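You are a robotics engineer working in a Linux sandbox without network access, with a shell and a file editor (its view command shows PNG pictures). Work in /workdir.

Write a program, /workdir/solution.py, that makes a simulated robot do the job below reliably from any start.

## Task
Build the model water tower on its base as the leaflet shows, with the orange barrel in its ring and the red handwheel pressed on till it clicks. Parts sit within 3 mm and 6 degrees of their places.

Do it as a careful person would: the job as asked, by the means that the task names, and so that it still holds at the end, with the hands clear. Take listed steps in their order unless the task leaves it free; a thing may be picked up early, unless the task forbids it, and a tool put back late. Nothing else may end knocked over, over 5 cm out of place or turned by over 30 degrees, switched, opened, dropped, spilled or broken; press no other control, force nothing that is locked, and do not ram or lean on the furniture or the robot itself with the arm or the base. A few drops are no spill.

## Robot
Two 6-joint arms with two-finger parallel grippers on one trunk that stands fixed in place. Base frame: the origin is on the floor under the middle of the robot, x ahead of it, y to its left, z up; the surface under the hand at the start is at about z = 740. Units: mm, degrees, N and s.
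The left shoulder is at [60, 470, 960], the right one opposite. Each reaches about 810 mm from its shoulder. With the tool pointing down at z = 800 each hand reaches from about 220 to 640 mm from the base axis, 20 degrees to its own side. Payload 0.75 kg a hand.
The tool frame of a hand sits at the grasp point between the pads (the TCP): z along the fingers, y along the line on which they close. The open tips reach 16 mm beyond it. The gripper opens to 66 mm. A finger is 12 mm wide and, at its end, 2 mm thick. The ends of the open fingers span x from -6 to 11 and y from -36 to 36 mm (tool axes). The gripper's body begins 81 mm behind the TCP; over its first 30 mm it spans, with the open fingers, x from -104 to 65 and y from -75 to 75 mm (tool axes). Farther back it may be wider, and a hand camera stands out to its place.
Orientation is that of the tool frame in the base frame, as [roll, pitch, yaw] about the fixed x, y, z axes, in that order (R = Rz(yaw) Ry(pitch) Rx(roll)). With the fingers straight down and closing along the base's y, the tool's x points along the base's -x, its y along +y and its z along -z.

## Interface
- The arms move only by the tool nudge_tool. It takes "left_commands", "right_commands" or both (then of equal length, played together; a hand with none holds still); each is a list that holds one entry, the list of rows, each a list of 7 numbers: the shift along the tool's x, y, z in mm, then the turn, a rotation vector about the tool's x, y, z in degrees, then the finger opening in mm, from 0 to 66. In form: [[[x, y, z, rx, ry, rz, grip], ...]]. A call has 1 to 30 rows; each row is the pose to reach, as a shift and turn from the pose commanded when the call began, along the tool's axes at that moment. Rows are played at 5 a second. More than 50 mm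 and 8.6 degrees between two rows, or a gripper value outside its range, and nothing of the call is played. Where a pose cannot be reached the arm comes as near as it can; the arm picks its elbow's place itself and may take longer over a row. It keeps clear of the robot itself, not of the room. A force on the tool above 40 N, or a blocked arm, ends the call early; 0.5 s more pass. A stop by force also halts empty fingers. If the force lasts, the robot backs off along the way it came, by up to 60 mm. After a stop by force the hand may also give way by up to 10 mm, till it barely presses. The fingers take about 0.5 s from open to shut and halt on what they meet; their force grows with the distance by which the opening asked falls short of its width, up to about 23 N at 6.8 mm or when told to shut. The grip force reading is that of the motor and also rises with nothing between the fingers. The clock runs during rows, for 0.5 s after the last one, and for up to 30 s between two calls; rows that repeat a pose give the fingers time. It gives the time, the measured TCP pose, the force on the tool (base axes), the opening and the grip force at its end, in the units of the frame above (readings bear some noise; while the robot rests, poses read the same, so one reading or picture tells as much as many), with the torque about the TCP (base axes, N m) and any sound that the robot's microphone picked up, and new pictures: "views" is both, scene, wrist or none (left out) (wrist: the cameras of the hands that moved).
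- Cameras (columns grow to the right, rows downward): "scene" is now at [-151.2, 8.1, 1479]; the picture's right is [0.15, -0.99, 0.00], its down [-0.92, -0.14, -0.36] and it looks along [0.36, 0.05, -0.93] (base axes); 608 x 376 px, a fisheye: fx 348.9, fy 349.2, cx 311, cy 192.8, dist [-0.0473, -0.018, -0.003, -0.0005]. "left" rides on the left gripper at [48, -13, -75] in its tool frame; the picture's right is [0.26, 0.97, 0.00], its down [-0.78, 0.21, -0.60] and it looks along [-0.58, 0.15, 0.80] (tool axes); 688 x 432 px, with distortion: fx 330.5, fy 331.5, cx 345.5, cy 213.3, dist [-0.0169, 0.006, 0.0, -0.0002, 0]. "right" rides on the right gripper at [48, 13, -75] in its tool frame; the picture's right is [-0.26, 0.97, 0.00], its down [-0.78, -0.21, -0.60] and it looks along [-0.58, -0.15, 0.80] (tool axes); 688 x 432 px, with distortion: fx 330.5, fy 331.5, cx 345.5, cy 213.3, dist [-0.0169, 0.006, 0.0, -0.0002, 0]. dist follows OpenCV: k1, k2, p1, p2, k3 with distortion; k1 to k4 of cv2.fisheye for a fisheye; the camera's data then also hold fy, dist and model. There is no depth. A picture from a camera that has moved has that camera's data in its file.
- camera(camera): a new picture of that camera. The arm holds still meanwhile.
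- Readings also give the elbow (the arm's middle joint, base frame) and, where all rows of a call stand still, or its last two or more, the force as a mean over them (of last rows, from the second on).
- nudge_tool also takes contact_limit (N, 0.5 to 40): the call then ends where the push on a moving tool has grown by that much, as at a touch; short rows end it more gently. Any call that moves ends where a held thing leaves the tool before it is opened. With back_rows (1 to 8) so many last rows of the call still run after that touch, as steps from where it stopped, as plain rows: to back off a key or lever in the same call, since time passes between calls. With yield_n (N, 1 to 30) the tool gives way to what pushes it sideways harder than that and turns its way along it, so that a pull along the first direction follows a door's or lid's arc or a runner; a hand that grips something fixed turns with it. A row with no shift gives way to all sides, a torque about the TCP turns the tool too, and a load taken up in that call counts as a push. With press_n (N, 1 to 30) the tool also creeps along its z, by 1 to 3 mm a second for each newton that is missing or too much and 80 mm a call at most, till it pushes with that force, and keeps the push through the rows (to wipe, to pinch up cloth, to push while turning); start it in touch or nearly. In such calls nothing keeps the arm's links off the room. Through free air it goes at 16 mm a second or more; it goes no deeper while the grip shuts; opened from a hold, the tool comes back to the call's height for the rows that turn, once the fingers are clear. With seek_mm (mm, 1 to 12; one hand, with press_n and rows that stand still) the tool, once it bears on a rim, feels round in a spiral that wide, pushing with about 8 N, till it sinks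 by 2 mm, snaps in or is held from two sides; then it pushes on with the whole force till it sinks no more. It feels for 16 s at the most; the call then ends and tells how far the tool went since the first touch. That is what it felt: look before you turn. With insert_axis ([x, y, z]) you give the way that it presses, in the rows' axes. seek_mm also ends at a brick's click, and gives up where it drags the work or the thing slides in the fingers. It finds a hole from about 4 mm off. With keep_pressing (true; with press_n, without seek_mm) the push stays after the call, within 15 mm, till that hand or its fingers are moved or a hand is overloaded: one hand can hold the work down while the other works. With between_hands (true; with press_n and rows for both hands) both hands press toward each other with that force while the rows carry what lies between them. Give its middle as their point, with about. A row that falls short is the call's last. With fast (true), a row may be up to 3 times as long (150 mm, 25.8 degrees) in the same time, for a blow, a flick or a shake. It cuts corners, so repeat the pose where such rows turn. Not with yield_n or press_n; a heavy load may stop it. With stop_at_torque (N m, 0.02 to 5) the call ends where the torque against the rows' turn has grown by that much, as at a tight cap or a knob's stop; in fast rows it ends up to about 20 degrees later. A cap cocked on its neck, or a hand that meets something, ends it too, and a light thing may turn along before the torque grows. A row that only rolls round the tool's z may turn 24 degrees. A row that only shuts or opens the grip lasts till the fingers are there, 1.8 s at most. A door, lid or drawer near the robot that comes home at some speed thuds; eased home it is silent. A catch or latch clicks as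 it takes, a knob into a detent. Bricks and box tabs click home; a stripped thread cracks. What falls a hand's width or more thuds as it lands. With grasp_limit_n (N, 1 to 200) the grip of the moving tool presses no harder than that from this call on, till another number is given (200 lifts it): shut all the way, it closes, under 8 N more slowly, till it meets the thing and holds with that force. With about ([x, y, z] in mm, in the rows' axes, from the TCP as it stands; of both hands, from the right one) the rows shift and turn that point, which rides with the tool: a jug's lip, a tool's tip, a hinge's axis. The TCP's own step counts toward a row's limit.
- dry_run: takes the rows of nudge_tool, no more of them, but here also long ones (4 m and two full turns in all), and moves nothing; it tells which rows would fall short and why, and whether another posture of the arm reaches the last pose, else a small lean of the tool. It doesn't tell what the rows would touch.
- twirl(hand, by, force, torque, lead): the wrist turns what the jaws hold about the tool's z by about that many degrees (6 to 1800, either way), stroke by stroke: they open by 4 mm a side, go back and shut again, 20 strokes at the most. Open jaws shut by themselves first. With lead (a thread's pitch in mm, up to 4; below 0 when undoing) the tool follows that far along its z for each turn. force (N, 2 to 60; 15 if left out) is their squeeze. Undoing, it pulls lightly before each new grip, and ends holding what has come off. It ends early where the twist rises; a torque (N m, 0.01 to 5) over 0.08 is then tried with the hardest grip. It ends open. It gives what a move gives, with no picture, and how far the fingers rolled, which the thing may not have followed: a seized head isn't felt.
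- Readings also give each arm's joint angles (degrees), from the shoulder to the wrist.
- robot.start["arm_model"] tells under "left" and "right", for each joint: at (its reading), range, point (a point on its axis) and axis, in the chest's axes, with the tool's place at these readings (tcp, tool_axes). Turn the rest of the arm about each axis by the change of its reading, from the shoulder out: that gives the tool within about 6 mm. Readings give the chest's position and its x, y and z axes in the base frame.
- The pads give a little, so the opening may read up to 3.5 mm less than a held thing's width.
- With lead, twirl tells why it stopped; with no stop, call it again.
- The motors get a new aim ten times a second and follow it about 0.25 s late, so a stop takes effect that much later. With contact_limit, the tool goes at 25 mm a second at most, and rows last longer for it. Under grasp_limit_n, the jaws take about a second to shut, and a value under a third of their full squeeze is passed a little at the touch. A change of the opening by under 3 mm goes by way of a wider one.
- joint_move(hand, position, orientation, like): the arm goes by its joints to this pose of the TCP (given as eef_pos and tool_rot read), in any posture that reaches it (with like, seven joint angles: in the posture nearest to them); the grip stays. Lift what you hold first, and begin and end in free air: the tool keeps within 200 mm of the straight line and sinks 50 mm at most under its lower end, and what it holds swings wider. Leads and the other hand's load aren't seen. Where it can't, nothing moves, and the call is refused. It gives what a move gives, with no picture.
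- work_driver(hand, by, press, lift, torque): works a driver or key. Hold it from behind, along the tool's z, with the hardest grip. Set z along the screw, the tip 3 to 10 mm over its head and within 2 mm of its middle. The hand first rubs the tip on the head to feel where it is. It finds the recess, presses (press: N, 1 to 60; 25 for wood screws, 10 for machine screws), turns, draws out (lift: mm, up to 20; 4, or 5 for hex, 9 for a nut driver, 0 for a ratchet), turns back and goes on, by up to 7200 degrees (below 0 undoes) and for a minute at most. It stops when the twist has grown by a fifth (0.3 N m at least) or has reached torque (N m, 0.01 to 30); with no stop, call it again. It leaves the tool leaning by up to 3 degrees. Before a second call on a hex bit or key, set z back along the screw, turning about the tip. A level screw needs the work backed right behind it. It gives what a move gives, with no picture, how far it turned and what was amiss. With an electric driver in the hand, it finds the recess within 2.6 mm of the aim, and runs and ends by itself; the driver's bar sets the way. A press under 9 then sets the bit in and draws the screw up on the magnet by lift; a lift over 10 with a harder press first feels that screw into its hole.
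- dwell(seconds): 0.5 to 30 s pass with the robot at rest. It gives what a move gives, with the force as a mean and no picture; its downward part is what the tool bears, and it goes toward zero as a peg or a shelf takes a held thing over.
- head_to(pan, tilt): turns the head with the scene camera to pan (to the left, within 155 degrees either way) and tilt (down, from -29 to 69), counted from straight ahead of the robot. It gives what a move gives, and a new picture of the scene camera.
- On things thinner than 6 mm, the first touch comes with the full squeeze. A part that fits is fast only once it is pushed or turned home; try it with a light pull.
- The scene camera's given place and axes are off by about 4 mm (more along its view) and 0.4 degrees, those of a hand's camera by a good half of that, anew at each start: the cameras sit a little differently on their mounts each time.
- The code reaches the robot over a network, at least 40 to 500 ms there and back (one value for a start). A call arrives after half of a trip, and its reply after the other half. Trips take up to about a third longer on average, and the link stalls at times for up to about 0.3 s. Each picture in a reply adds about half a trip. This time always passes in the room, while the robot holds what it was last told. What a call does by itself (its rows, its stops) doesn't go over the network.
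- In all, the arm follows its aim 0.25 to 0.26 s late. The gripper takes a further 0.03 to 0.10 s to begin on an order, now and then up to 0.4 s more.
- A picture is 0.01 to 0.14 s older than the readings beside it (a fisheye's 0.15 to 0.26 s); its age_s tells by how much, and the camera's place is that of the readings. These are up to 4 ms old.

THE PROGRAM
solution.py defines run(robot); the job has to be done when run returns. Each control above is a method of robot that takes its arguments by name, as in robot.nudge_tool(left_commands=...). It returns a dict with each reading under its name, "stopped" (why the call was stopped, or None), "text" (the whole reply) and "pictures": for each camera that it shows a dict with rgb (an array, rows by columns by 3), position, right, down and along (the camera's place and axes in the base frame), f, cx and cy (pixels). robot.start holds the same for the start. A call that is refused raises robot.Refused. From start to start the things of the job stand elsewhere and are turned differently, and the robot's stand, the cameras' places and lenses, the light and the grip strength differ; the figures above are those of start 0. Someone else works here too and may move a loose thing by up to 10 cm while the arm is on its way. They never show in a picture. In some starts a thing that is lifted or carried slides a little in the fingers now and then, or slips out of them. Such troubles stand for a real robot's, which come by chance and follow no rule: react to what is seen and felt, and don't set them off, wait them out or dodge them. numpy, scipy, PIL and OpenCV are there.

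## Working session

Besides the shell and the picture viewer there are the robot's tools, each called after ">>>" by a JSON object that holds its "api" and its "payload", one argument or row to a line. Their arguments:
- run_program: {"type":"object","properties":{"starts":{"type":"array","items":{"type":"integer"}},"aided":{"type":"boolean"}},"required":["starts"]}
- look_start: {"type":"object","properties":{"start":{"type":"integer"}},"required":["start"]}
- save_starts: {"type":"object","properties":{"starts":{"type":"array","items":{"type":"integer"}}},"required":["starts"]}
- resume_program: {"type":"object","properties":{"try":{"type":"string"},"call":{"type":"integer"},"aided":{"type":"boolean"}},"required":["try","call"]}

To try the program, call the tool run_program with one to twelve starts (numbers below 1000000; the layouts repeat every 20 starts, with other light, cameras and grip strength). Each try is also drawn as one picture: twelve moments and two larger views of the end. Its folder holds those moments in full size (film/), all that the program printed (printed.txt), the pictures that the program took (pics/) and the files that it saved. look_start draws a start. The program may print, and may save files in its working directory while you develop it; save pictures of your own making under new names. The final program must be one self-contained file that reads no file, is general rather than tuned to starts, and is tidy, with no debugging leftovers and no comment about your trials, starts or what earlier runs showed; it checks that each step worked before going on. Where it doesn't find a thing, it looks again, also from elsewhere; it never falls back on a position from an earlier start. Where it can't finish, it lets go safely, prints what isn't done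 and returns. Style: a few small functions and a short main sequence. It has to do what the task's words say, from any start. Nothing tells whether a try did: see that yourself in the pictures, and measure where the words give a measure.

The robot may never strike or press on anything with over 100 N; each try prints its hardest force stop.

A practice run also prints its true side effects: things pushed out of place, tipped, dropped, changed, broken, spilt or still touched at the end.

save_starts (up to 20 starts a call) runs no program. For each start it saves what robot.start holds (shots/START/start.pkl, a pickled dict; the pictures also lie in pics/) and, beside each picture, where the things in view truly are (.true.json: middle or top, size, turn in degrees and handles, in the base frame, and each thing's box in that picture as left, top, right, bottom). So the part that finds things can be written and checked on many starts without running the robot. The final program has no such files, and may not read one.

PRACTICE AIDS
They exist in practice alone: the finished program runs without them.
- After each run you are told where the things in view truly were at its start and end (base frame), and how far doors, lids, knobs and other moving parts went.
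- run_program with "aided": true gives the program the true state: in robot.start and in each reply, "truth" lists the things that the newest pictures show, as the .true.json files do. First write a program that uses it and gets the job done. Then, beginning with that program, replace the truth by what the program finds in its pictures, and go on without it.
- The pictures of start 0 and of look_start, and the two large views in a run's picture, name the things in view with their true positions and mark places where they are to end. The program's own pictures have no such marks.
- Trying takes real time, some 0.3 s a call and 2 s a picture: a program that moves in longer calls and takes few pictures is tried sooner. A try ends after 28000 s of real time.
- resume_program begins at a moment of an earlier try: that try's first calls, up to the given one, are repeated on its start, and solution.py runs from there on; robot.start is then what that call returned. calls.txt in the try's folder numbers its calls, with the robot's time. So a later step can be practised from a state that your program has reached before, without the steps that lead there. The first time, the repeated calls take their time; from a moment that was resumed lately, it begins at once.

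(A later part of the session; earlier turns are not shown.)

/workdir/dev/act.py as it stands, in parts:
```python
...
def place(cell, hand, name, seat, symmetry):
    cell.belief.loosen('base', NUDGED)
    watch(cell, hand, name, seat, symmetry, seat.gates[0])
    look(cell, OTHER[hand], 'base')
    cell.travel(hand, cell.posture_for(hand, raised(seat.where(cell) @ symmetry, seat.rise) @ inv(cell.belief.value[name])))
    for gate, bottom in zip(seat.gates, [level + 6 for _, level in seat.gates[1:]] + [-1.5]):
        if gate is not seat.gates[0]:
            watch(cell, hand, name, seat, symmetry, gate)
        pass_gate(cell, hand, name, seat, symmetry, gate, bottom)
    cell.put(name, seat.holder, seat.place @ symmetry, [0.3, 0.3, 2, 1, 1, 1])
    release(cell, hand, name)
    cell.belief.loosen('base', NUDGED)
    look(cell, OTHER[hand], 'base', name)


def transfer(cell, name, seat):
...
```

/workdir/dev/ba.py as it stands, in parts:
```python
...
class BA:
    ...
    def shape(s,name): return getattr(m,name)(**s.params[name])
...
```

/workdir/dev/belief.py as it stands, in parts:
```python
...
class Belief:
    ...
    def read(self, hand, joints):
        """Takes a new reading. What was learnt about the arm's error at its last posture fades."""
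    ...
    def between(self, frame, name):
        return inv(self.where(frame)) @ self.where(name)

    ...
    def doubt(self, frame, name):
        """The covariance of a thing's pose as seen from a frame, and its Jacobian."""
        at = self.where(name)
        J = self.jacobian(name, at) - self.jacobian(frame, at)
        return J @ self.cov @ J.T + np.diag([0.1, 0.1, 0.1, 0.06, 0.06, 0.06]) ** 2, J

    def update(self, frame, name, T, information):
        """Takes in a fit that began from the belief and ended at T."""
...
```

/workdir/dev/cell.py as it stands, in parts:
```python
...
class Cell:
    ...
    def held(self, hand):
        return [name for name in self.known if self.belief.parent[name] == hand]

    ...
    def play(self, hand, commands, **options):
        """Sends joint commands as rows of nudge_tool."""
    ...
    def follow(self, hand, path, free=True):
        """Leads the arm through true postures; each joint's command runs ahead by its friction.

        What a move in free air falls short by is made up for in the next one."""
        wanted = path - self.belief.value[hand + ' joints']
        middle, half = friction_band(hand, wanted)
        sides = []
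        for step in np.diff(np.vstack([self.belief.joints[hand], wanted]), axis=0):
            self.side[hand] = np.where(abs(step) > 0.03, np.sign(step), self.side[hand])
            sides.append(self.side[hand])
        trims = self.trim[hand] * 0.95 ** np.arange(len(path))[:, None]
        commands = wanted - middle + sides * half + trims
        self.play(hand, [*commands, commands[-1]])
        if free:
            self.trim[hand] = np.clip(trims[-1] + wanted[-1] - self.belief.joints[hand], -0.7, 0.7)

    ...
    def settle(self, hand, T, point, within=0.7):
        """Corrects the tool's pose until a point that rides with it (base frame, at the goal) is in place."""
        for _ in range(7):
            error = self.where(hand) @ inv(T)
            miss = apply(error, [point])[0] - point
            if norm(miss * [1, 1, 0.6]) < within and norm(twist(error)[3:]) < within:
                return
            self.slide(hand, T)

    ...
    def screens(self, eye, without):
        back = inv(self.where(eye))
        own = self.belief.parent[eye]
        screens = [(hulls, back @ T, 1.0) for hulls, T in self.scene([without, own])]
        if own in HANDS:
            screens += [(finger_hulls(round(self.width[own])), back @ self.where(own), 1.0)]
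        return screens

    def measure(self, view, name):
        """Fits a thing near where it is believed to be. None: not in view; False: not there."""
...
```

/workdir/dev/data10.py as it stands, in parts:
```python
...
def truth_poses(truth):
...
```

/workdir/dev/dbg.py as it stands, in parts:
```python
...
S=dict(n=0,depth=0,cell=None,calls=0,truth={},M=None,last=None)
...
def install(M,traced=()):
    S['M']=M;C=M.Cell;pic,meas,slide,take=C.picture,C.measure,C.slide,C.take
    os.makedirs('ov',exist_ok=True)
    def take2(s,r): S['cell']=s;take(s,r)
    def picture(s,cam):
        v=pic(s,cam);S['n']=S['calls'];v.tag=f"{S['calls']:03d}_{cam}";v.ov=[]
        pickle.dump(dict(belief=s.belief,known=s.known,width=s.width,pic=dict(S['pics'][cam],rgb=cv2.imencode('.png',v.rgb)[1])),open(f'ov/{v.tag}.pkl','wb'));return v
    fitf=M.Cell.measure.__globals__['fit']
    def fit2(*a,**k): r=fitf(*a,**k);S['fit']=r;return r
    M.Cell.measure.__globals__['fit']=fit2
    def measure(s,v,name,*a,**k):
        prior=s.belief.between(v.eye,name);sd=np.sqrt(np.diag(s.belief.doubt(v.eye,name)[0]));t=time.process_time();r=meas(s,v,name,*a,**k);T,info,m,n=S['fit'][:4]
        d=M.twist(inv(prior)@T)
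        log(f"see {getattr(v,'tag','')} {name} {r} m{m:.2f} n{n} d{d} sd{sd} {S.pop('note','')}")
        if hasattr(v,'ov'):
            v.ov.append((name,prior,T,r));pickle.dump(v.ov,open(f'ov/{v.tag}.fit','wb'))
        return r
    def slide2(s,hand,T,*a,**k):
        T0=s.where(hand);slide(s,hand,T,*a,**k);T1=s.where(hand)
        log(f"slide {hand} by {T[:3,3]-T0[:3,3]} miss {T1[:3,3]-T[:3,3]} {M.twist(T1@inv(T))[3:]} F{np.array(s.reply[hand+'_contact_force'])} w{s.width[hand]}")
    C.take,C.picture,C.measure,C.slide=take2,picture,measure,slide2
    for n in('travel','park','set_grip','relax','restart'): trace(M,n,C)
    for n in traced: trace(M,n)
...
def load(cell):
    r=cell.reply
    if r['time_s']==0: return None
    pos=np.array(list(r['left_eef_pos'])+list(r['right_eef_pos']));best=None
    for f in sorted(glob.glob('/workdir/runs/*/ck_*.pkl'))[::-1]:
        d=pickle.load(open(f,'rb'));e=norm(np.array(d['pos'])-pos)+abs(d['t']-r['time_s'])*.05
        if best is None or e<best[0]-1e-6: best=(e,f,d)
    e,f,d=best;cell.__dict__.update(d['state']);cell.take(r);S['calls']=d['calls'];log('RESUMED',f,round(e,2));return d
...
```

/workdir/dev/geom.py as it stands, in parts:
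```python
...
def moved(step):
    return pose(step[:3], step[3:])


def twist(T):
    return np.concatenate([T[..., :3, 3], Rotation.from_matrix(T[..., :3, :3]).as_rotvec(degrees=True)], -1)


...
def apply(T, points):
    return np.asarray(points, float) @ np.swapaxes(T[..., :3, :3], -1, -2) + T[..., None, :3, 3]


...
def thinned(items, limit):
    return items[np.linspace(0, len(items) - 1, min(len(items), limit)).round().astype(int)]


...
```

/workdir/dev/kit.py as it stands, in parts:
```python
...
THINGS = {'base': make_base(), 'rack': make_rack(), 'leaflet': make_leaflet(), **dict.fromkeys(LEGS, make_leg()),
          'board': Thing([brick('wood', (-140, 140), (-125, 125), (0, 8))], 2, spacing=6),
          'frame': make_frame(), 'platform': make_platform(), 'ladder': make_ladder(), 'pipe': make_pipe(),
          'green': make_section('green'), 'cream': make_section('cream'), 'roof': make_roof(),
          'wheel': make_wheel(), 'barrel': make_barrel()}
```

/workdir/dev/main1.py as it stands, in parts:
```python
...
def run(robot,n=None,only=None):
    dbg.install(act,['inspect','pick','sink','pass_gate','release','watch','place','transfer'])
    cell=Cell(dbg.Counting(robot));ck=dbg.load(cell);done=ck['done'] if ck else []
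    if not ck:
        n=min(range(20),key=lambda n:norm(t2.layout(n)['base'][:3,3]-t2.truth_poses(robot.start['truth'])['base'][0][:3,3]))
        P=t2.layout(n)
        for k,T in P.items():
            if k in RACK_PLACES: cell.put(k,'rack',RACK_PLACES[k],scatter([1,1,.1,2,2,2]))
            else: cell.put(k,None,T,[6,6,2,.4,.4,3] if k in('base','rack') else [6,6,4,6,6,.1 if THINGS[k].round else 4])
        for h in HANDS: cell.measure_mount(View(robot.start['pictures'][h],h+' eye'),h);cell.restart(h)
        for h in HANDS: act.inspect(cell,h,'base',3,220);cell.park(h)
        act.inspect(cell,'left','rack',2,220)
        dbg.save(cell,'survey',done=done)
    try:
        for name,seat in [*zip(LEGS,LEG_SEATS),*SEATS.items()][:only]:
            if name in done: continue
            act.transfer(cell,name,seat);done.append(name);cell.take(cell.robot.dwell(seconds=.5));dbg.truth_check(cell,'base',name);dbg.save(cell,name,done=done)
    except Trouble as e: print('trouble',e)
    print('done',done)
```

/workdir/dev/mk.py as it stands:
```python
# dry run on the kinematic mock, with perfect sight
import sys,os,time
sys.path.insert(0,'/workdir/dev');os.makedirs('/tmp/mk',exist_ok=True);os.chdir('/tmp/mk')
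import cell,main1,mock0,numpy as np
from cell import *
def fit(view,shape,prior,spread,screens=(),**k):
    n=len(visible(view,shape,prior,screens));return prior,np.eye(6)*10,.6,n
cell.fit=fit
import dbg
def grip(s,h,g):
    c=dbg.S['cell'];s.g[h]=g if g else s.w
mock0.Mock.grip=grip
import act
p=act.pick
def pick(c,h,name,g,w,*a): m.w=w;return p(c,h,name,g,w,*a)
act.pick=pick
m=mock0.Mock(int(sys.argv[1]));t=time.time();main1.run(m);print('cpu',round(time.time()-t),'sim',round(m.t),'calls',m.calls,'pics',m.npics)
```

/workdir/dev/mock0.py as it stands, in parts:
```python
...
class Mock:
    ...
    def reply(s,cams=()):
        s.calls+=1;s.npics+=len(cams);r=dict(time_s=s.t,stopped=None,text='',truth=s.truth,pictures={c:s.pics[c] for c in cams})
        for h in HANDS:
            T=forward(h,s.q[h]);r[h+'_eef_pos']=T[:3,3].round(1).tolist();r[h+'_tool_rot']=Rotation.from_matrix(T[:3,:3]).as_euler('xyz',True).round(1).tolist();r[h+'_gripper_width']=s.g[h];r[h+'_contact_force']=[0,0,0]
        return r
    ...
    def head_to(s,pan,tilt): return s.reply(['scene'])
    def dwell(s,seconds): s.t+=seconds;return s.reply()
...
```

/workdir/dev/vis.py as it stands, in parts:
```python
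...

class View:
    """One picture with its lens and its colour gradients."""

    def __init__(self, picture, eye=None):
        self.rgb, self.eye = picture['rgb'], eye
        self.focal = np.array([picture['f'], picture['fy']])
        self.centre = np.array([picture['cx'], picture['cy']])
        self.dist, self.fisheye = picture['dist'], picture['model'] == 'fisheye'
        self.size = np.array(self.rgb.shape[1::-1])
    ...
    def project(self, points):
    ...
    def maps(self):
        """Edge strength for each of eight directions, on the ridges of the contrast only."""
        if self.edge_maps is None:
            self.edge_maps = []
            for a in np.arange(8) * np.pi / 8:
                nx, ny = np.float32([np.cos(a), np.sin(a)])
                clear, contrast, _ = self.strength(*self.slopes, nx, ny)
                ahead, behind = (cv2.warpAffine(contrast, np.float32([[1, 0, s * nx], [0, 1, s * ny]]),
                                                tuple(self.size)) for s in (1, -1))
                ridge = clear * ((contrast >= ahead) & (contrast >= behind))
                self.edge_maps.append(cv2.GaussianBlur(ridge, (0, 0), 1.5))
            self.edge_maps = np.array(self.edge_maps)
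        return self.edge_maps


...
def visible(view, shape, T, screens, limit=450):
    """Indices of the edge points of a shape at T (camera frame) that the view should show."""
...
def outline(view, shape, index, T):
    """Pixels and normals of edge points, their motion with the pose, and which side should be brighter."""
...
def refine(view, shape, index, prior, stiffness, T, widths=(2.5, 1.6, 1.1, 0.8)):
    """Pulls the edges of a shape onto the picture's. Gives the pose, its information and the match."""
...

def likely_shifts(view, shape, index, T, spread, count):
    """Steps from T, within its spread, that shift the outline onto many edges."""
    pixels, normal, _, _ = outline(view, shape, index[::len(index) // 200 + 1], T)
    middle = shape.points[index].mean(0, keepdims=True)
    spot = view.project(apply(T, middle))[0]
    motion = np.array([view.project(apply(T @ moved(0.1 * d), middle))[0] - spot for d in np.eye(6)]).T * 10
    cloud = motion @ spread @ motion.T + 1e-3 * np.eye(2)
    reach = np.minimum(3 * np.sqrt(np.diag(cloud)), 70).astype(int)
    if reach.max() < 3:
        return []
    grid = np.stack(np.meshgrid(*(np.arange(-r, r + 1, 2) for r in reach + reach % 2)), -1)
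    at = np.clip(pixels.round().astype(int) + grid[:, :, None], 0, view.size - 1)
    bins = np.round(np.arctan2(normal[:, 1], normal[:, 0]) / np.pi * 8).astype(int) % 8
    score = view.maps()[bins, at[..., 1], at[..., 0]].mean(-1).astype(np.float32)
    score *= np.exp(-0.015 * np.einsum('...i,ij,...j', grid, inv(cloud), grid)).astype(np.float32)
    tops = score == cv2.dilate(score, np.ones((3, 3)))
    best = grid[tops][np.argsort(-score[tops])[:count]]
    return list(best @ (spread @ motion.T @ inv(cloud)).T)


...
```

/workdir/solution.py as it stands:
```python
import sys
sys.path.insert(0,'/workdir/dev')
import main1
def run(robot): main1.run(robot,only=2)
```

View /workdir/dev/v/a.png

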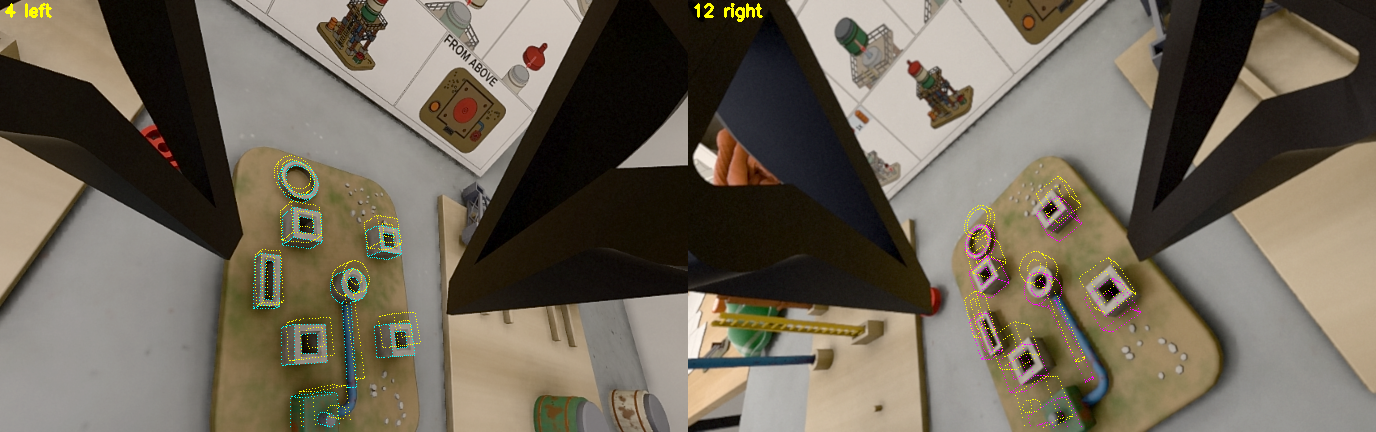

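```bash
cd /workdir/dev; python3 - <<'EOF'
s=open('vis.py').read()
a=s.index('def likely_shifts')
s=s[:a]+'''def guesses(view, shape, index, T, spread):
    """Poses within the spread round T that put the outline on many edges, each with its score."""
    index = thinned(index, 160)
    local, root = shape.points[index], np.linalg.cholesky(spread)
    pixels = view.project(apply(T, local))
    motion = np.stack([view.project(apply(T @ moved(0.05 * step), local)) - pixels for step in root.T], -1) * 20
    shift = motion.mean(0)
    cloud = shift @ shift.T + 1e-3 * np.eye(2)
    reach = 2 * np.minimum(1.6 * np.sqrt(np.diag(cloud)), 35).round().astype(int)
    grid = np.stack(np.meshgrid(*(np.arange(-r, r + 1, 2) for r in reach)), -1)
    unlikely = np.einsum('...i,ij,...j', grid, inv(cloud), grid)
    others = np.linalg.svd(shift)[2][2:].T
    _, sizes, modes = np.linalg.svd((motion @ others).reshape(-1, 4) / np.sqrt(len(index)), full_matrices=False)
    warps = np.array(list(product(*(np.arange(-n, n + 1) * 3 / size for size in sizes for n in [min(int(0.8 * size + 0.3), 4)]))))
    warps = warps[np.argsort(norm(warps, axis=1))[:60]]
    if len(warps) == 1 and reach.max() < 3:
        return []
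    found = []
    for warp in warps:
        step = others @ modes.T @ warp
        pixels, normal, _, _ = outline(view, shape, index, T @ moved(root @ step))
        score = view.edge_score(pixels, normal, reach) * np.exp(-0.015 * (unlikely + warp @ warp)).astype(np.float32)
        tops = score == cv2.dilate(score, np.ones((3, 3)))
        found += [(value, T @ moved(root @ (step + shift.T @ inv(cloud) @ at)))
                  for value, at in sorted(zip(score[tops], grid[tops]), key=lambda top: -top[0])[:3]]
    return found


def fit(view, shape, prior, spread, screens=(), starts=(np.eye(4),), count=5):
    """The best pose of a shape near a prior one (camera frame): pose, information, match, points used."""
    stiffness, trials, found = inv(spread), [], []
    for start in starts:
        index = visible(view, shape, prior @ start, screens)
        if len(index) >= 20:
            trials += [(score, T, index) for score, T in [(1, prior @ start)] + guesses(view, shape, index, prior @ start, spread)]
    for _, T, index in sorted(trials, key=lambda trial: -trial[0])[:count + len(starts)]:
        T, _, match = refine(view, shape, index, prior, stiffness, T, (2.5, 1.6, 1.1))
        away = twist(inv(prior) @ T)
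        found.append((match - 0.003 * away @ stiffness @ away, T))
    if found:
        T = max(found, key=lambda f: f[0])[1]
        index = visible(view, shape, T, screens)
        if len(index) >= 20:
            return *refine(view, shape, index, prior, stiffness, T, (2.0, 1.3, 0.9, 0.8)), len(index)
    return prior, np.zeros((6, 6)), 0.0, 0
'''
s=s.replace('''                self.edge_maps.append(cv2.GaussianBlur(ridge, (0, 0), 1.5))
            self.edge_maps = np.array(self.edge_maps)
        return self.edge_maps
''','''                self.edge_maps.append(np.pad(cv2.GaussianBlur(ridge, (0, 0), 1.5), BORDER))
        return self.edge_maps

    def edge_score(self, pixels, normal, reach):
        """How well an outline lies on edges when it is shifted by every second pixel within the reach."""
        maps, (dx, dy) = self.maps(), reach
        bins = np.round(np.arctan2(normal[:, 1], normal[:, 0]) / np.pi * 8).astype(int) % 8
        at = np.clip(pixels.round().astype(int), 0, self.size - 1) + BORDER
        return sum(maps[b][y - dy:y + dy + 1:2, x - dx:x + dx + 1:2] for b, (x, y) in zip(bins, at)) / len(at)
''').replace('''class View:''','''BORDER = 72


class View:''')
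open('vis.py','w').write(s)
EOF
cat > refit.py <<'EOF'
# usage: refit.py run tag name : redo one measurement offline
import sys,pickle,glob,time
sys.path.insert(0,'/workdir/dev')
from cell import *
np.set_printoptions(precision=2,suppress=True,linewidth=200)
def state(run,n):
    f=glob.glob(f'/workdir/runs/{run}*/ov/{int(n):03d}_*.pkl')[0];P=pickle.load(open(f,'rb'));cam=f.split('_')[-1][:-4]
    c=Cell.__new__(Cell);c.__dict__.update({k:v for k,v in P.items() if k!='pic'})
    return c,View(dict(P['pic'],rgb=cv2.imdecode(P['pic']['rgb'],1)),cam+' eye')
if __name__=='__main__':
    c,v=state(*sys.argv[1:3])
    for name in sys.argv[3:]:
        t=time.time();prior=c.belief.between(v.eye,name);r=fit(v,THINGS[name].shape,prior,c.belief.doubt(v.eye,name)[0],c.screens(v.eye,name))
        print(name,twist(inv(prior)@r[0]),r[2:],round(time.time()-t,2));c.measure(v,name)
EOF
OMP_NUM_THREADS=1 python3 refit.py 012 12 base;OMP_NUM_THREADS=1 python3 refit.py 012 4 base
```

```text
base [  3.85  -3.08 -10.94   3.63   2.92   5.93] (np.float64(0.7023219726660269), 450) 0.28
base [ 4.16  0.01 -3.84 -0.39  1.16 -3.09] (np.float64(0.7642486639231281), 450) 0.3
```

>>> {"api": "run_program", "payload": {
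  "starts": [0],
  "aided": true
}}

```text
start 0: the program ran to its end; ended at 196 s after 116 calls; force stops 0; side effects: none; picture: runs/013_start0/film.png
truly, at the start (base frame, mm): tower base middle [412.0, -24.0, 759.0], turned -164.0 degrees; tower leg middle [530.0, 320.0, 805.0], turned -90.0 degrees; tower leg middle [530.0, 267.0, 805.0], turned -90.0 degrees; tower leg middle [530.0, 214.0, 805.0], turned -90.0 degrees; tower leg middle [530.0, 161.0, 805.0], turned -90.0 degrees; grey brace frame middle [545.0, -214.0, 761.0], turned -14.0 degrees; tower platform middle [568.0, -357.0, 767.0], turned -160.0 degrees; blue standpipe middle [455.0, 300.0, 816.0], turned -90.0 degrees; yellow model ladder middle [459.0, 200.0, 815.0], turned -90.0 degrees; green tank section middle [367.0, -301.0, 769.0], turned -34.0 degrees; cream tank section middle [409.0, -504.0, 761.0], turned -4.0 degrees; red tank roof middle [336.0, -403.0, 768.0], turned -71.0 degrees; red handwheel middle [456.0, 108.0, 746.0], turned 87.0 degrees; tank board middle [450.0, -289.0, 748.0], turned -86.0 degrees; rusty roadside barrier middle [605.0, 813.0, 752.0], turned -86.0 degrees; green rag middle [627.0, 526.0, 761.0], its own corners [[631.0, 587.0, 742.0], [545.0, 551.0, 742.0], [701.0, 547.0, 764.0], [729.0, 539.0, 741.0]], 24% lying open
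truly, at the end (base frame, mm): tower base middle [413.0, -24.0, 759.0], turned -164.0 degrees; tower leg middle [529.0, 321.0, 805.0], turned -90.0 degrees; tower leg middle [529.0, 268.0, 805.0], turned -90.0 degrees; tower leg middle [461.0, -56.0, 811.0], turned -74.0 degrees; tower leg middle [441.0, 13.0, 811.0], turned -74.0 degrees; grey brace frame middle [545.0, -214.0, 761.0], turned -14.0 degrees; tower platform middle [568.0, -357.0, 767.0], turned -160.0 degrees; blue standpipe middle [454.0, 301.0, 816.0], turned -90.0 degrees; yellow model ladder middle [459.0, 201.0, 815.0], turned -90.0 degrees; green tank section middle [367.0, -301.0, 769.0], turned -34.0 degrees; cream tank section middle [409.0, -504.0, 761.0], turned -4.0 degrees; red tank roof middle [336.0, -403.0, 768.0], turned -71.0 degrees; orange model barrel middle [579.0, 278.0, 756.0], turned -121.0 degrees; red handwheel middle [456.0, 108.0, 746.0], turned 87.0 degrees; tank board middle [450.0, -289.0, 748.0], turned -86.0 degrees; water tower leaflet middle [722.0, -1.0, 873.0], turned -87.0 degrees
done ['leg 1', 'leg 2']
```

```bash
cd /workdir; grep -v -e set_grip -e travel runs/013_start0/log.txt | cut -c1-170 | sed -n 8,120p
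```

```text
  22.6 #9  park left
  28.1 #10  inspect right base 3 220
  31.7 #12   see 012_right base True m0.70 n450 d[  3.8  -2.5 -10.9   3.7   2.9   5.9] sd[15.2 11.9 10.7  2.   2.6  3.1] 
  35.7 #14   see 014_right base True m0.71 n450 d[-2.   0.6  1.8  0.1  0.3 -0.2] sd[2.4 2.6 2.7 0.4 0.7 0.6] 
  42.2 #16   see 016_right base True m0.70 n450 d[0.3 0.  0.4 0.  0.  0.1] sd[0.8 1.  0.6 0.3 0.2 0.1] 
  42.2 #16  park right
  48.5 #17  inspect left rack 2 220
  51.3 #19   see 019_left rack True m0.56 n450 d[ 2.8 -0.6 -1.  -0.  -0.  -0.1] sd[6.2 6.1 2.2 0.4 0.4 3. ] 
  57.3 #21   see 021_left rack True m0.55 n450 d[ 0.5  0.8  0.2 -0.1  0.1  0.1] sd[0.8 1.  0.8 0.2 0.3 0.2] 
  57.3 #21  CHECKPOINT survey 21
  57.3 #21  transfer leg 1
  57.3 #21   inspect left leg 1
  62.5 #23    see 023_left leg 1 True m0.63 n223 d[-0.   1.1 -0.   0.3 -0.2 -0.4] sd[1.1 1.1 0.5 2.  2.  2. ] 
  62.5 #23   pick left leg 1 10
  71.1 #26    see 026_left leg 1 True m0.65 n219 d[-0.2 -0.  -0.  -0.1 -0.1  0.1] sd[0.7 0.7 0.5 0.3 0.3 0.6] 
  74.8 #28    slide left by [ -0.8  -6.  -29.5] miss [-0.1  0.2 -1. ] [ 0.1 -0.   0.1] F[ 2.6 -1.2  1. ] w26.0
  74.8 #29    see 029_left leg 1 True m0.71 n216 d[-0.1 -0.1  0.3 -0.1 -0.   0.1] sd[0.4 0.3 0.4 0.1 0.2 0.4] 
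  76.7 #30    slide left by [  0.1  -3.2 -16.4] miss [0.9 0.8 2.2] [-0.  -0.3  0.2] F[0.7 0.1 2.1] w26.0
  77.8 #31    slide left by [-0.9 -0.8 -2.2] miss [-0.8  0.1 -1.3] [-0.   0.3 -0.2] F[-7.2  3.7  0.4] w26.0
  79.0 #32    slide left by [ 0.8 -0.1  1.3] miss [ 0.7 -0.4  4.3] [-0.2 -0.4 -0.3] F[ 6.8 -4.9 -0.6] w26.0
  80.1 #33    slide left by [-0.7  0.4 -4.3] miss [-1.  -0.  -4.3] [ 0.1  0.1 -0.2] F[-3.1  2.1  1. ] w26.0
  81.2 #34    slide left by [1.  0.  4.3] miss [0.8 1.  2.4] [0.2 0.2 0. ] F[-0.3 -0.1 -3.1] w26.0
  82.3 #35    slide left by [-0.8 -1.  -2.4] miss [ 1.4 -0.   2.3] [-0.1 -0.1  0.1] F[ 7.3 -4.9 -0.9] w26.0
  83.4 #36    slide left by [-1.4  0.  -2.3] miss [ 0.6 -0.3  0.6] [-0.1 -0.1  0.1] F[ 7.8 -3.8 -1.4] w26.0
  87.0 #38    slide left by [ 0.  0. 30.] miss [-1.1 -0.9 -2.1] [ 0.1  0.3 -0.3] F[ 0.3  0.1 -3.2] w9.0
  87.0 #39   see 039_left leg 1 True m0.72 n220 d[ 0.1 -0.6  0.3 -0.4 -0.1  0. ] sd[4.  1.9 1.  1.2 2.5 1.2] 
  87.0 #39   place left leg 1
  87.0 #39    watch left leg 1 [base 16.1]
  91.7 #41    see 041_right base True m0.77 n450 d[-1.3 -0.6  1.1 -0.2  0.4  0.1] sd[0.9 0.9 0.5 0.2 0.2 0.5] 
  95.4 #42    pass_gate left leg 1 [base 16.1] -1.5
  95.4 #43     see 043_right base True m0.76 n450 d[-0.1 -0.4  0.   0.   0.1 -0. ] sd[0.2 0.2 0.2 0.1 0.1 0.1] 
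  95.4 #43     see 043_right leg 1 True m0.59 n97 d[-0.6  0.4 -0.1  0.1  0.  -0.2] sd[0.7 0.7 0.6 0.2 0.3 0.4] 
  95.4 #44     see 044_left base True m0.71 n450 d[-0.2 -0.3 -0.3 -0.   0.  -0.1] sd[0.4 0.4 0.4 0.1 0.1 0.2] 
  95.4 #44     see 044_left leg 1 True m0.69 n220 d[ 0.   0.1  0.1  0.  -0.   0.1] sd[0.2 0.1 0.2 0.1 0.2 0.4] 
  97.8 #45     slide left by [  1.5  -0.5 -11.3] miss [-0.3 -0.8  1.5] [ 0.1 -0.1 -0.1] F[ 0.7 -1.5  1.4] w9.0
  97.8 #46     see 046_right base True m0.74 n450 d[ 0.  -0.1  0.1 -0.   0.   0. ] sd[0.2 0.2 0.2 0.1 0.1 0.1] 
  97.8 #46     see 046_right leg 1 True m0.56 n157 d[-0.   0.2 -0.1  0.  -0.  -0. ] sd[0.3 0.3 0.3 0.1 0.2 0.3] 
  97.8 #47     see 047_left base True m0.71 n450 d[-0.   0.2  0.1  0.   0.  -0. ] sd[0.2 0.2 0.2 0.1 0.1 0.1] 
  97.8 #47     see 047_left leg 1 True m0.69 n220 d[ 0.   0.1  0.   0.1 -0.   0. ] sd[0.1 0.1 0.2 0.1 0.1 0.3] 
  99.7 #48     slide left by [ 0.2  0.6 -3.9] miss [-0.1  0.1 -0.5] [-0.1  0.2  0.1] F[ 1.1 -1.7  1.9] w9.0
 100.8 #49     slide left by [ 0.1 -0.1  0.5] miss [ 0.7  0.7 -1.4] [ 0.2 -0.   0.1] F[ 0.9 -2.   1.1] w9.0
 101.9 #50     slide left by [-0.7 -0.7  1.4] miss [-0.1 -0.6  2.9] [-0.3  0.   0. ] F[-0.4  0.7 -3.2] w9.0
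 103.0 #51     slide left by [ 0.1  0.6 -2.9] miss [ 0.1 -0.2 -0.4] [0. 0. 0.] F[ 1.7 -0.7  1.9] w9.0
 103.0 #51     sink left leg 1 11.1
 104.6 #52      slide left by [-0.1  0.2 -7.1] miss [ 0.4 -0.7  2.6] [-0.1 -0.2 -0. ] F[ 0.7 -0.3  7.7] w9.0
 105.7 #53      slide left by [-0.4  0.7 -2.6] miss [ 0.4 -0.6  2.4] [-0.1 -0.2 -0. ] F[1.1 0.8 8.4] w9.0
 107.2 #54      slide left by [-0.4  0.6 -7.4] miss [ 1.1 -1.2  7. ] [-0.5 -0.5  0.1] F[ 2.2 -2.4 14.7] w9.0
 109.2 #55      slide left by [ -1.1   1.2 -12. ] miss [ 0.1 -0.4  0.9] [-0.4 -0.2  0.1] F[-1.8  2.8  1.9] w9.0
 109.2 #55      -> 2.0
 109.2 #55     sink left leg 1 -1.5
 110.5 #56      slide left by [-0.1  0.4 -3.5] miss [-0.1 -0.8  1.5] [-0.3 -0.1  0.1] F[-1.9  0.   4.1] w9.0
 111.6 #57      slide left by [ 0.1  0.8 -1.5] miss [ 0.  -0.8  1.4] [-0.3 -0.1  0.1] F[-0.5  1.3  4.6] w9.0
 113.1 #58      slide left by [-0.   0.8 -6.4] miss [ 1.4 -2.1  6.1] [-0.8 -0.5  0.2] F[ 2.  -3.3 13.7] w9.0
 114.8 #59      slide left by [ -1.4   2.1 -11.1] miss [ 2.3 -3.1 10.9] [-1.2 -0.8  0.2] F[-3.1  3.7 13.5] w9.0
 116.9 #60      slide left by [ -2.3   3.1 -15.9] miss [ 2.8 -4.5 15.8] [-1.4 -1.3  0.1] F[-3.8  3.5 14.6] w9.0
 116.9 #60      -> -0.7
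 116.9 #60     -> -0.7
 116.9 #60    release left leg 1
 116.9 #60     relax left
 121.9 #63     slide left by [-3.9  9.6 48.9] miss [-0.4 -1.5  2.2] [-0.2 -0.4 -0.2] F[ 2.5 -2.9 -2.3] w19.1
 121.9 #64    see 064_right base True m0.72 n450 d[-0.4  0.2  0.2 -0.1  0.1 -0.4] sd[0.8 0.8 0.3 0.1 0.1 0.5] 
 121.9 #64    see 064_right leg 1 True m0.52 n144 d[-0.   0.1 -0.4 -0.4 -0.3 -0.2] sd[0.4 0.3 2.  1.  1.  1. ] 
 123.7 #65  truth base [415.2 -31.7 739.5] -164 0 belief [420.  -31.8 737.7] -164 0.2
 123.7 #65  truth leg 1 [529. 320. 748.] -90 0 belief [444.9  12.7 752.5] -74 0.5
 123.7 #65  CHECKPOINT leg 1 65
 123.7 #65  transfer leg 2
 123.7 #65   inspect left leg 2
 129.1 #68    see 068_left leg 2 True m0.62 n163 d[-1.5  0.4  0.1 -0.  -0.1 -0.3] sd[1.1 1.1 0.4 2.  2.  2. ] 
 129.1 #68   pick left leg 2 10
 137.8 #71    see 071_left leg 2 True m0.60 n195 d[ 0.2 -0.4  0.1 -0.1  0.1 -0.2] sd[0.6 0.6 0.4 0.2 0.3 0.7] 
 141.6 #73    slide left by [ -0.3 -15.3 -26.8] miss [-0.4  1.2  0.3] [0.2 0.4 0.1] F[-1.2  0.2  0.7] w26.0
 141.6 #74    see 074_left leg 2 True m0.60 n187 d[ 0.2 -0.  -0.1 -0.  -0.1  0.1] sd[0.3 0.3 0.4 0.1 0.2 0.4] 
 143.4 #75    slide left by [  0.3 -10.1 -15.9] miss [ 0.7  0.9 -0.7] [-0.   0.1  0.3] F[-0.5  0.6  1. ] w26.0
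 144.5 #76    slide left by [-0.7 -0.9  0.7] miss [-0.9 -0.5  2.1] [-0.2 -0.4 -0.2] F[ 5.9 -1.8 -1.6] w26.0
 145.6 #77    slide left by [ 0.9  0.5 -2.1] miss [-0.8  0.3 -1.5] [0.2 0.3 0.1] F[-3.4  1.9  0. ] w26.0
 146.7 #78    slide left by [ 0.8 -0.3  1.5] miss [ 0.  -0.9  1.9] [-0.2 -0.2  0.1] F[ 3.8 -1.5 -1. ] w26.0
 147.9 #79    slide left by [-0.   0.9 -1.9] miss [-0.6 -0.  -0.6] [ 0.1  0.  -0. ] F[-1.9  1.   2.1] w26.0
 151.3 #81    slide left by [ 0.  0. 30.] miss [ 0.5  0.1 -1.5] [ 0.1 -0.2 -0.2] F[ 0.3 -0.6 -2.6] w9.0
 151.3 #82   see 082_left leg 2 True m0.59 n68 d[-0.3 -1.9  1.5 -1.   0.1  0.9] sd[4.  1.9 1.  1.2 2.5 1.2] 
 151.3 #82   place left leg 2
 151.3 #82    watch left leg 2 [base 16.1]
 155.3 #84    see 084_right base True m0.60 n450 d[ 0.5  0.7 -0.1  0.2 -0.1 -0. ] sd[0.9 0.9 0.4 0.1 0.1 0.5] 
 159.7 #85    pass_gate left leg 2 [base 16.1] -1.5
 159.7 #86     see 086_right base True m0.60 n450 d[-0.1  0.1 -0.1  0.1 -0.   0. ] sd[0.2 0.3 0.2 0.1 0.1 0.1] 
 159.7 #86     see 086_right leg 2 True m0.50 n238 d[ 0.2  2.4 -0.4  0.8 -0.3 -0.4] sd[0.6 0.9 0.6 0.4 0.2 0.5] 
 159.7 #87     see 087_left base True m0.73 n144 d[ 0.3 -0.3  0.  -0.  -0.1  0.1] sd[0.4 0.4 0.3 0.1 0.1 0.2] 
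 159.7 #87     see 087_left leg 2 True m0.57 n68 d[-0.  -0.  -0.1  0.   0.1 -0. ] sd[0.2 0.2 0.3 0.1 0.1 0.4] 
 162.1 #88     slide left by [ -0.6  -0.2 -11.7] miss [ 1.  -1.8  5.5] [-0.3  0.   0. ] F[ 5.9 -5.5 -0.8] w9.0
 163.2 #89     slide left by [-1.   1.8 -5.5] miss [ 0.9 -1.5  5.1] [-0.4 -0.6 -0.2] F[ 5.9 -6.  -1.6] w9.0
 164.3 #90     slide left by [-0.9  1.5 -5.1] miss [-1.  -1.  -0.8] [-0.1  0.1  0.1] F[ 0.7 -1.8  1.2] w9.0
 165.4 #91     slide left by [1.  1.  0.8] miss [-0.1 -1.7  3.4] [-0.3 -0.2 -0. ] F[ 0.1 -0.3 -2.7] w9.0
 166.6 #92     slide left by [ 0.1  1.7 -3.4] miss [ 1.1  0.  -1.1] [ 0.1 -0.2  0.1] F[-0.2  1.1  1.8] w9.0
 167.7 #93     slide left by [-1.1 -0.   1.1] miss [1.3 0.3 1.8] [-0.2 -0.1  0. ] F[ 2.5 -3.9 -3.2] w9.0
 168.8 #94     slide left by [-1.3 -0.3 -1.8] miss [-0.   0.8 -2.1] [-0.   0.1  0.2] F[ 2.3 -0.8  1.7] w9.0
 169.9 #95     slide left by [ 0.  -0.8  2.1] miss [-0.9  0.6 -0.9] [ 0.1  0.2 -0.2] F[-4.7  5.3 -0.2] w9.0
 169.9 #96     see 096_right base True m0.59 n450 d[ 0.   0.   0.1  0.1  0.  -0. ] sd[0.3 0.3 0.3 0.1 0.1 0.1] 
 169.9 #96     see 096_right leg 2 True m0.49 n226 d[ 0.1  0.3  0.3  0.1 -0.  -0.2] sd[0.4 0.4 0.4 0.1 0.2 0.3] 
 169.9 #97     see 097_left base True m0.71 n148 d[ 0.4 -0.4 -0.  -0.  -0.1 -0. ] sd[0.2 0.3 0.2 0.1 0.1 0.1] 
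 169.9 #97     see 097_left leg 2 True m0.56 n68 d[-0.1 -0.  -0.   0.   0.1 -0.1] sd[0.2 0.2 0.2 0.1 0.1 0.3] 
 171.9 #98     slide left by [ 0.8 -0.5 -1.9] miss [ 1.  -0.8  2.2] [-0.1 -0.4 -0. ] F[0.6 0.3 1.5] w9.0
 173.1 #99     slide left by [-1.   0.8 -2.2] miss [-1.5  0.8 -2.6] [ 0.2  0.3 -0.2] F[-1.5  2.1  0.6] w9.0
 174.2 #100     slide left by [ 1.5 -0.8  2.6] miss [1.  0.  1.4] [ 0.1 -0.1  0.2] F[-5.1  6.5 -0.2] w9.0
 175.3 #101     slide left by [-1.  -0.  -1.4] miss [ 0.1 -0.2  5.2] [-0.5 -0.4  0.1] F[ 5.9 -8.3  0.3] w9.0
 176.6 #102     slide left by [-0.1  0.2 -5.2] miss [ 0.2  1.1 -2.8] [ 0.   0.3 -0. ] F[-3.1  3.7  0.5] w9.0
 177.7 #103     slide left by [-0.2 -1.1  2.8] miss [-0.8 -0.1  0.2] [ 0.1 -0.2 -0.1] F[ 3.3 -3.4 -2.2] w9.0
 177.7 #103     sink left leg 2 11.1
 179.2 #104      slide left by [ 0.8  0.1 -7.7] miss [ 0.1 -0.7  2.6] [-0.2  0.   0.1] F[-4.1  5.6  6. ] w9.0
 180.3 #105      slide left by [-0.1  0.7 -2.6] miss [ 0.6 -0.5  2.4] [-0.3  0.2  0.1] F[-4.8  5.9  5.3] w9.0
 181.9 #106      slide left by [-0.6  0.5 -7.4] miss [ 0.7  0.  -3.1] [0.1 0.5 0.1] F[0.5 0.  1. ] w9.0
 181.9 #106      -> 3.0
 181.9 #106     sink left leg 2 -1.5
 183.2 #107      slide left by [-0.7 -0.  -4.5] miss [ 0.5 -0.3  1.6] [0.1 0.1 0.1] F[ 4.1 -4.6 -1.5] w9.0
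 184.3 #108      slide left by [-0.5  0.3 -1.6] miss [ 0.4 -0.4  2. ] [0.1 0.1 0.1] F[ 3.9 -2.7 -1.3] w9.0
```

```bash
cd /workdir/dev; python3 - <<'EOF'
s=open('dbg.py').read()
s=s.replace("""    C.take,C.picture""","""    play=C.play;J=open('joints.pkl','wb')
    def play2(s,hand,commands,**k):
        c0,q0=s.command[hand].copy(),s.belief.joints[hand].copy()
        try: play(s,hand,commands,**k)
        finally:
            pickle.dump(dict(n=S['calls'],hand=hand,c0=c0,q0=q0,cs=np.array(commands),q=s.belief.joints[hand],W=np.r_[s.reply[hand+'_contact_force'],s.reply.get(hand+'_torque',[0,0,0])],held=s.held(hand),side=s.side[hand].copy(),trim=s.trim[hand].copy(),stack=[f.name for f in traceback.extract_stack() if f.name not in('g',)][-5:]),J);J.flush()
    C.play=play2
    C.take,C.picture""")
open('dbg.py','w').write(s)
s=open('cell.py').read()
s=s.replace("trims[-1] + wanted[-1] - self.belief.joints[hand], -0.7","trims[-1] + 0.4 * (wanted[-1] - self.belief.joints[hand]), -0.7").replace("[1, 1, 0.6]","[1, 1, 0.3]")
open('cell.py','w').write(s)
s=open('act.py').read()
s=s.replace("+ [-1.5]","+ [0]")
open('act.py','w').write(s)
EOF
sed -i 's/only=2/only=11/' ../solution.py; OMP_NUM_THREADS=1 python3 mk.py 9;  OMP_NUM_THREADS=1 python3 mk.py 16; OMP_NUM_THREADS=1 python3 mk.py 13; cat ../runs/011_start13/solution.py | head -50
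```

```text
done ['leg 1', 'leg 2', 'leg 3', 'leg 4', 'frame', 'platform', 'ladder', 'pipe', 'green', 'cream', 'roof', 'wheel', 'barrel']
cpu 20 sim 636 calls 287 pics 150
done ['leg 1', 'leg 2', 'leg 3', 'leg 4', 'frame', 'platform', 'ladder', 'pipe', 'green', 'cream', 'roof', 'wheel', 'barrel']
cpu 20 sim 614 calls 284 pics 150
trouble no grip for the wheel
done ['leg 1', 'leg 2', 'leg 3', 'leg 4', 'frame', 'platform', 'ladder', 'pipe', 'green', 'cream', 'roof']
cpu 18 sim 540 calls 246 pics 130
import sys,pickle,time; sys.path.insert(0,'/workdir/dev')
from cell import *
def run(robot):
    c=Cell(robot);log=[]
    for h in HANDS: c.restart(h)
    Q={'left':inverse('left',shifted(pointing(-40,35)[0],[470,140,960])),'right':inverse('right',shifted(pointing(30,15)[0],[430,-200,920]))}
    for h in HANDS: c.travel(h,Q[h])
    band={h:friction_band(h,Q[h]) for h in HANDS}
    def go(tag,us,extra=0):
        k={}
        for h in HANDS:
            cm=np.array([Q[h]-band[h][0]+u*np.maximum(band[h][1],.2)+np.sign(u)*extra*(abs(u)>.99) for u in us])
            k[h+'_commands']=[np.c_[twist(inv(forward(h,c.command[h]))@forward(h,cm)),np.full(len(us),66)].tolist()];c.command[h]=cm[-1]
        r=robot.nudge_tool(**k);c.take(r)
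        log.append(dict(tag=tag,t=r['time_s'],cmd=dict(c.command),q=dict(c.belief.joints),j={h:r[h+'_joint angles'] for h in HANDS},f={h:r[h+'_contact_force'] for h in HANDS}))
    for u in np.r_[np.arange(0,2.5,.125),np.arange(2.5,-2.5,-.125),np.arange(-2.5,2.5,.125)]: go('stair',[u])
    for u in (3,1,-1,-3): go('x',[u])
    for i in range(20): go('hold',[-3])
    for u in (-1,1,2): go('x',[u])
    for i in range(20): go('hold',[2])
    go('x',[0])
    for i in range(24): s=(-1)**(i+1);go('rep',[s,s,s,0],.3)
    for i in range(16): s=(-1)**(i+1);go('rep2',[s]*8+[0],.3)
    pickle.dump(dict(log=log,Q=Q,band=band),open('log.pkl','wb'))
```

```bash
cd /workdir/dev; python3 - <<'EOF'
s=open('main1.py').read()
s=s.replace("""            act.transfer(cell,name,seat);done""","""            for i in range(3):
                try: act.transfer(cell,name,seat);break
                except Lost:
                    cell.robot.dwell(seconds=2);tp=t2.truth_poses(cell.robot.head_to(pan=0,tilt=48)['truth']);dbg.log('LOST',name,tp.get(name,[np.eye(4)])[0][:3,3])
                    if name in tp and name not in RACK_PLACES: cell.put(name,None,tp[name][0],[6,6,4,6,6,.1 if THINGS[name].round else 4])
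            done""")
open('main1.py','w').write(s)
EOF
sed -i 's/only=11/only=13/' ../solution.py
```

```text
(no output)
```

>>> {"api": "run_program", "payload": {
  "starts": [9,16],
  "aided": true
}}

```text
start 9: the program ran to its end; ended at 411 s after 257 calls; force stops 0; side effects: none; picture: runs/014_start9/film.png
truly, at the start (base frame, mm): tower base middle [493.0, -30.0, 759.0], turned -72.0 degrees; tower leg middle [557.0, 323.0, 805.0], turned -99.0 degrees; tower leg middle [549.0, 270.0, 805.0], turned -99.0 degrees; tower leg middle [541.0, 218.0, 805.0], turned -99.0 degrees; tower leg middle [532.0, 165.0, 805.0], turned -99.0 degrees; grey brace frame middle [483.0, -227.0, 764.0], turned 10.0 degrees; tower platform middle [562.0, -378.0, 767.0], turned 24.0 degrees; blue standpipe middle [480.0, 314.0, 816.0], turned -99.0 degrees; yellow model ladder middle [468.0, 215.0, 815.0], turned -99.0 degrees; green tank section middle [371.0, -304.0, 769.0], turned -71.0 degrees; cream tank section middle [331.0, -497.0, 761.0], turned 6.0 degrees; red tank roof middle [433.0, -489.0, 760.0], turned -76.0 degrees; orange model barrel middle [506.0, 244.0, 764.0], turned 153.0 degrees; red handwheel middle [310.0, 6.0, 746.0], turned 147.0 degrees; tank board middle [455.0, -310.0, 748.0], turned -90.0 degrees; water tower leaflet middle [721.0, -52.0, 873.0], turned -89.0 degrees
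truly, at the end (base frame, mm): tower base middle [493.0, -30.0, 759.0], turned -72.0 degrees; tower leg middle [546.0, -49.0, 811.0], turned -71.0 degrees; tower leg middle [477.0, -72.0, 811.0], turned -72.0 degrees; tower leg middle [523.0, 19.0, 811.0], turned -72.0 degrees; tower leg middle [455.0, -3.0, 811.0], turned -72.0 degrees; grey brace frame middle [500.0, -25.0, 816.0], turned -72.0 degrees; tower platform middle [576.0, -268.0, 765.0], turned -4.0 degrees; blue standpipe middle [476.0, 316.0, 816.0], turned -100.0 degrees; yellow model ladder middle [465.0, 216.0, 815.0], turned -99.0 degrees; green tank section middle [371.0, -304.0, 769.0], turned -72.0 degrees; cream tank section middle [331.0, -497.0, 761.0], turned 6.0 degrees; red tank roof middle [433.0, -489.0, 760.0], turned -76.0 degrees; orange model barrel middle [502.0, 244.0, 764.0], turned 152.0 degrees; red handwheel middle [310.0, 6.0, 746.0], turned 147.0 degrees; water tower leaflet middle [721.0, -52.0, 873.0], turned -89.0 degrees; tank board middle [455.0, -310.0, 748.0], turned -90.0 degrees
trouble the right arm was stopped: stopped in row 12 (right hand): the held thing left the tool; the commanded pose is now the measured one
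done ['leg 1', 'leg 2', 'leg 3', 'leg 4', 'frame']

start 16: the program ran to its end; ended at 801 s after 569 calls; force stops 0; side effects: none; picture: runs/014_start16/film.png
truly, at the start (base frame, mm): tower base middle [506.0, -1.0, 759.0], turned -81.0 degrees; tower leg middle [530.0, 323.0, 805.0], turned -91.0 degrees; tower leg middle [529.0, 270.0, 805.0], turned -91.0 degrees; tower leg middle [529.0, 217.0, 805.0], turned -91.0 degrees; tower leg middle [528.0, 164.0, 805.0], turned -91.0 degrees; grey brace frame middle [541.0, -237.0, 763.0], turned -108.0 degrees; tower platform middle [563.0, -419.0, 761.0], turned -26.0 degrees; blue standpipe middle [455.0, 304.0, 816.0], turned -91.0 degrees; yellow model ladder middle [457.0, 203.0, 815.0], turned -91.0 degrees; green tank section middle [327.0, -159.0, 766.0], turned 119.0 degrees; cream tank section middle [401.0, -257.0, 769.0], turned -67.0 degrees; red tank roof middle [418.0, -510.0, 760.0], turned 60.0 degrees; orange model barrel middle [438.0, 394.0, 756.0], turned 115.0 degrees; red handwheel middle [364.0, 135.0, 754.0], turned 91.0 degrees; tank board middle [460.0, -297.0, 748.0], turned -84.0 degrees; rusty roadside barrier middle [605.0, 813.0, 752.0], turned -86.0 degrees
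truly, at the end (base frame, mm): tower base middle [506.0, -1.0, 759.0], turned -81.0 degrees; tower leg middle [555.0, -28.0, 811.0], turned -81.0 degrees; tower leg middle [484.0, -40.0, 811.0], turned 99.0 degrees; tower leg middle [544.0, 43.0, 811.0], turned -81.0 degrees; tower leg middle [473.0, 31.0, 811.0], turned -81.0 degrees; grey brace frame middle [514.0, 2.0, 816.0], turned -81.0 degrees; tower platform middle [508.0, 1.0, 869.0], turned -81.0 degrees; blue standpipe middle [514.0, 2.0, 822.0], turned -38.0 degrees; yellow model ladder middle [456.0, -8.0, 821.0], turned -80.0 degrees; green tank section middle [514.0, 2.0, 884.0], turned 55.0 degrees; cream tank section middle [514.0, 3.0, 920.0], turned 25.0 degrees; red tank roof middle [514.0, 3.0, 955.0], turned -20.0 degrees; orange model barrel middle [438.0, 394.0, 756.0], turned 115.0 degrees; red handwheel middle [363.0, 136.0, 754.0], turned 91.0 degrees; girder board middle [453.0, 244.0, 753.0], turned -91.0 degrees; water tower leaflet middle [748.0, -5.0, 873.0], turned -80.0 degrees
trouble no clear way for the right arm
done ['leg 1', 'leg 2', 'leg 3', 'leg 4', 'frame', 'platform', 'ladder', 'pipe', 'green', 'cream', 'roof']
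```

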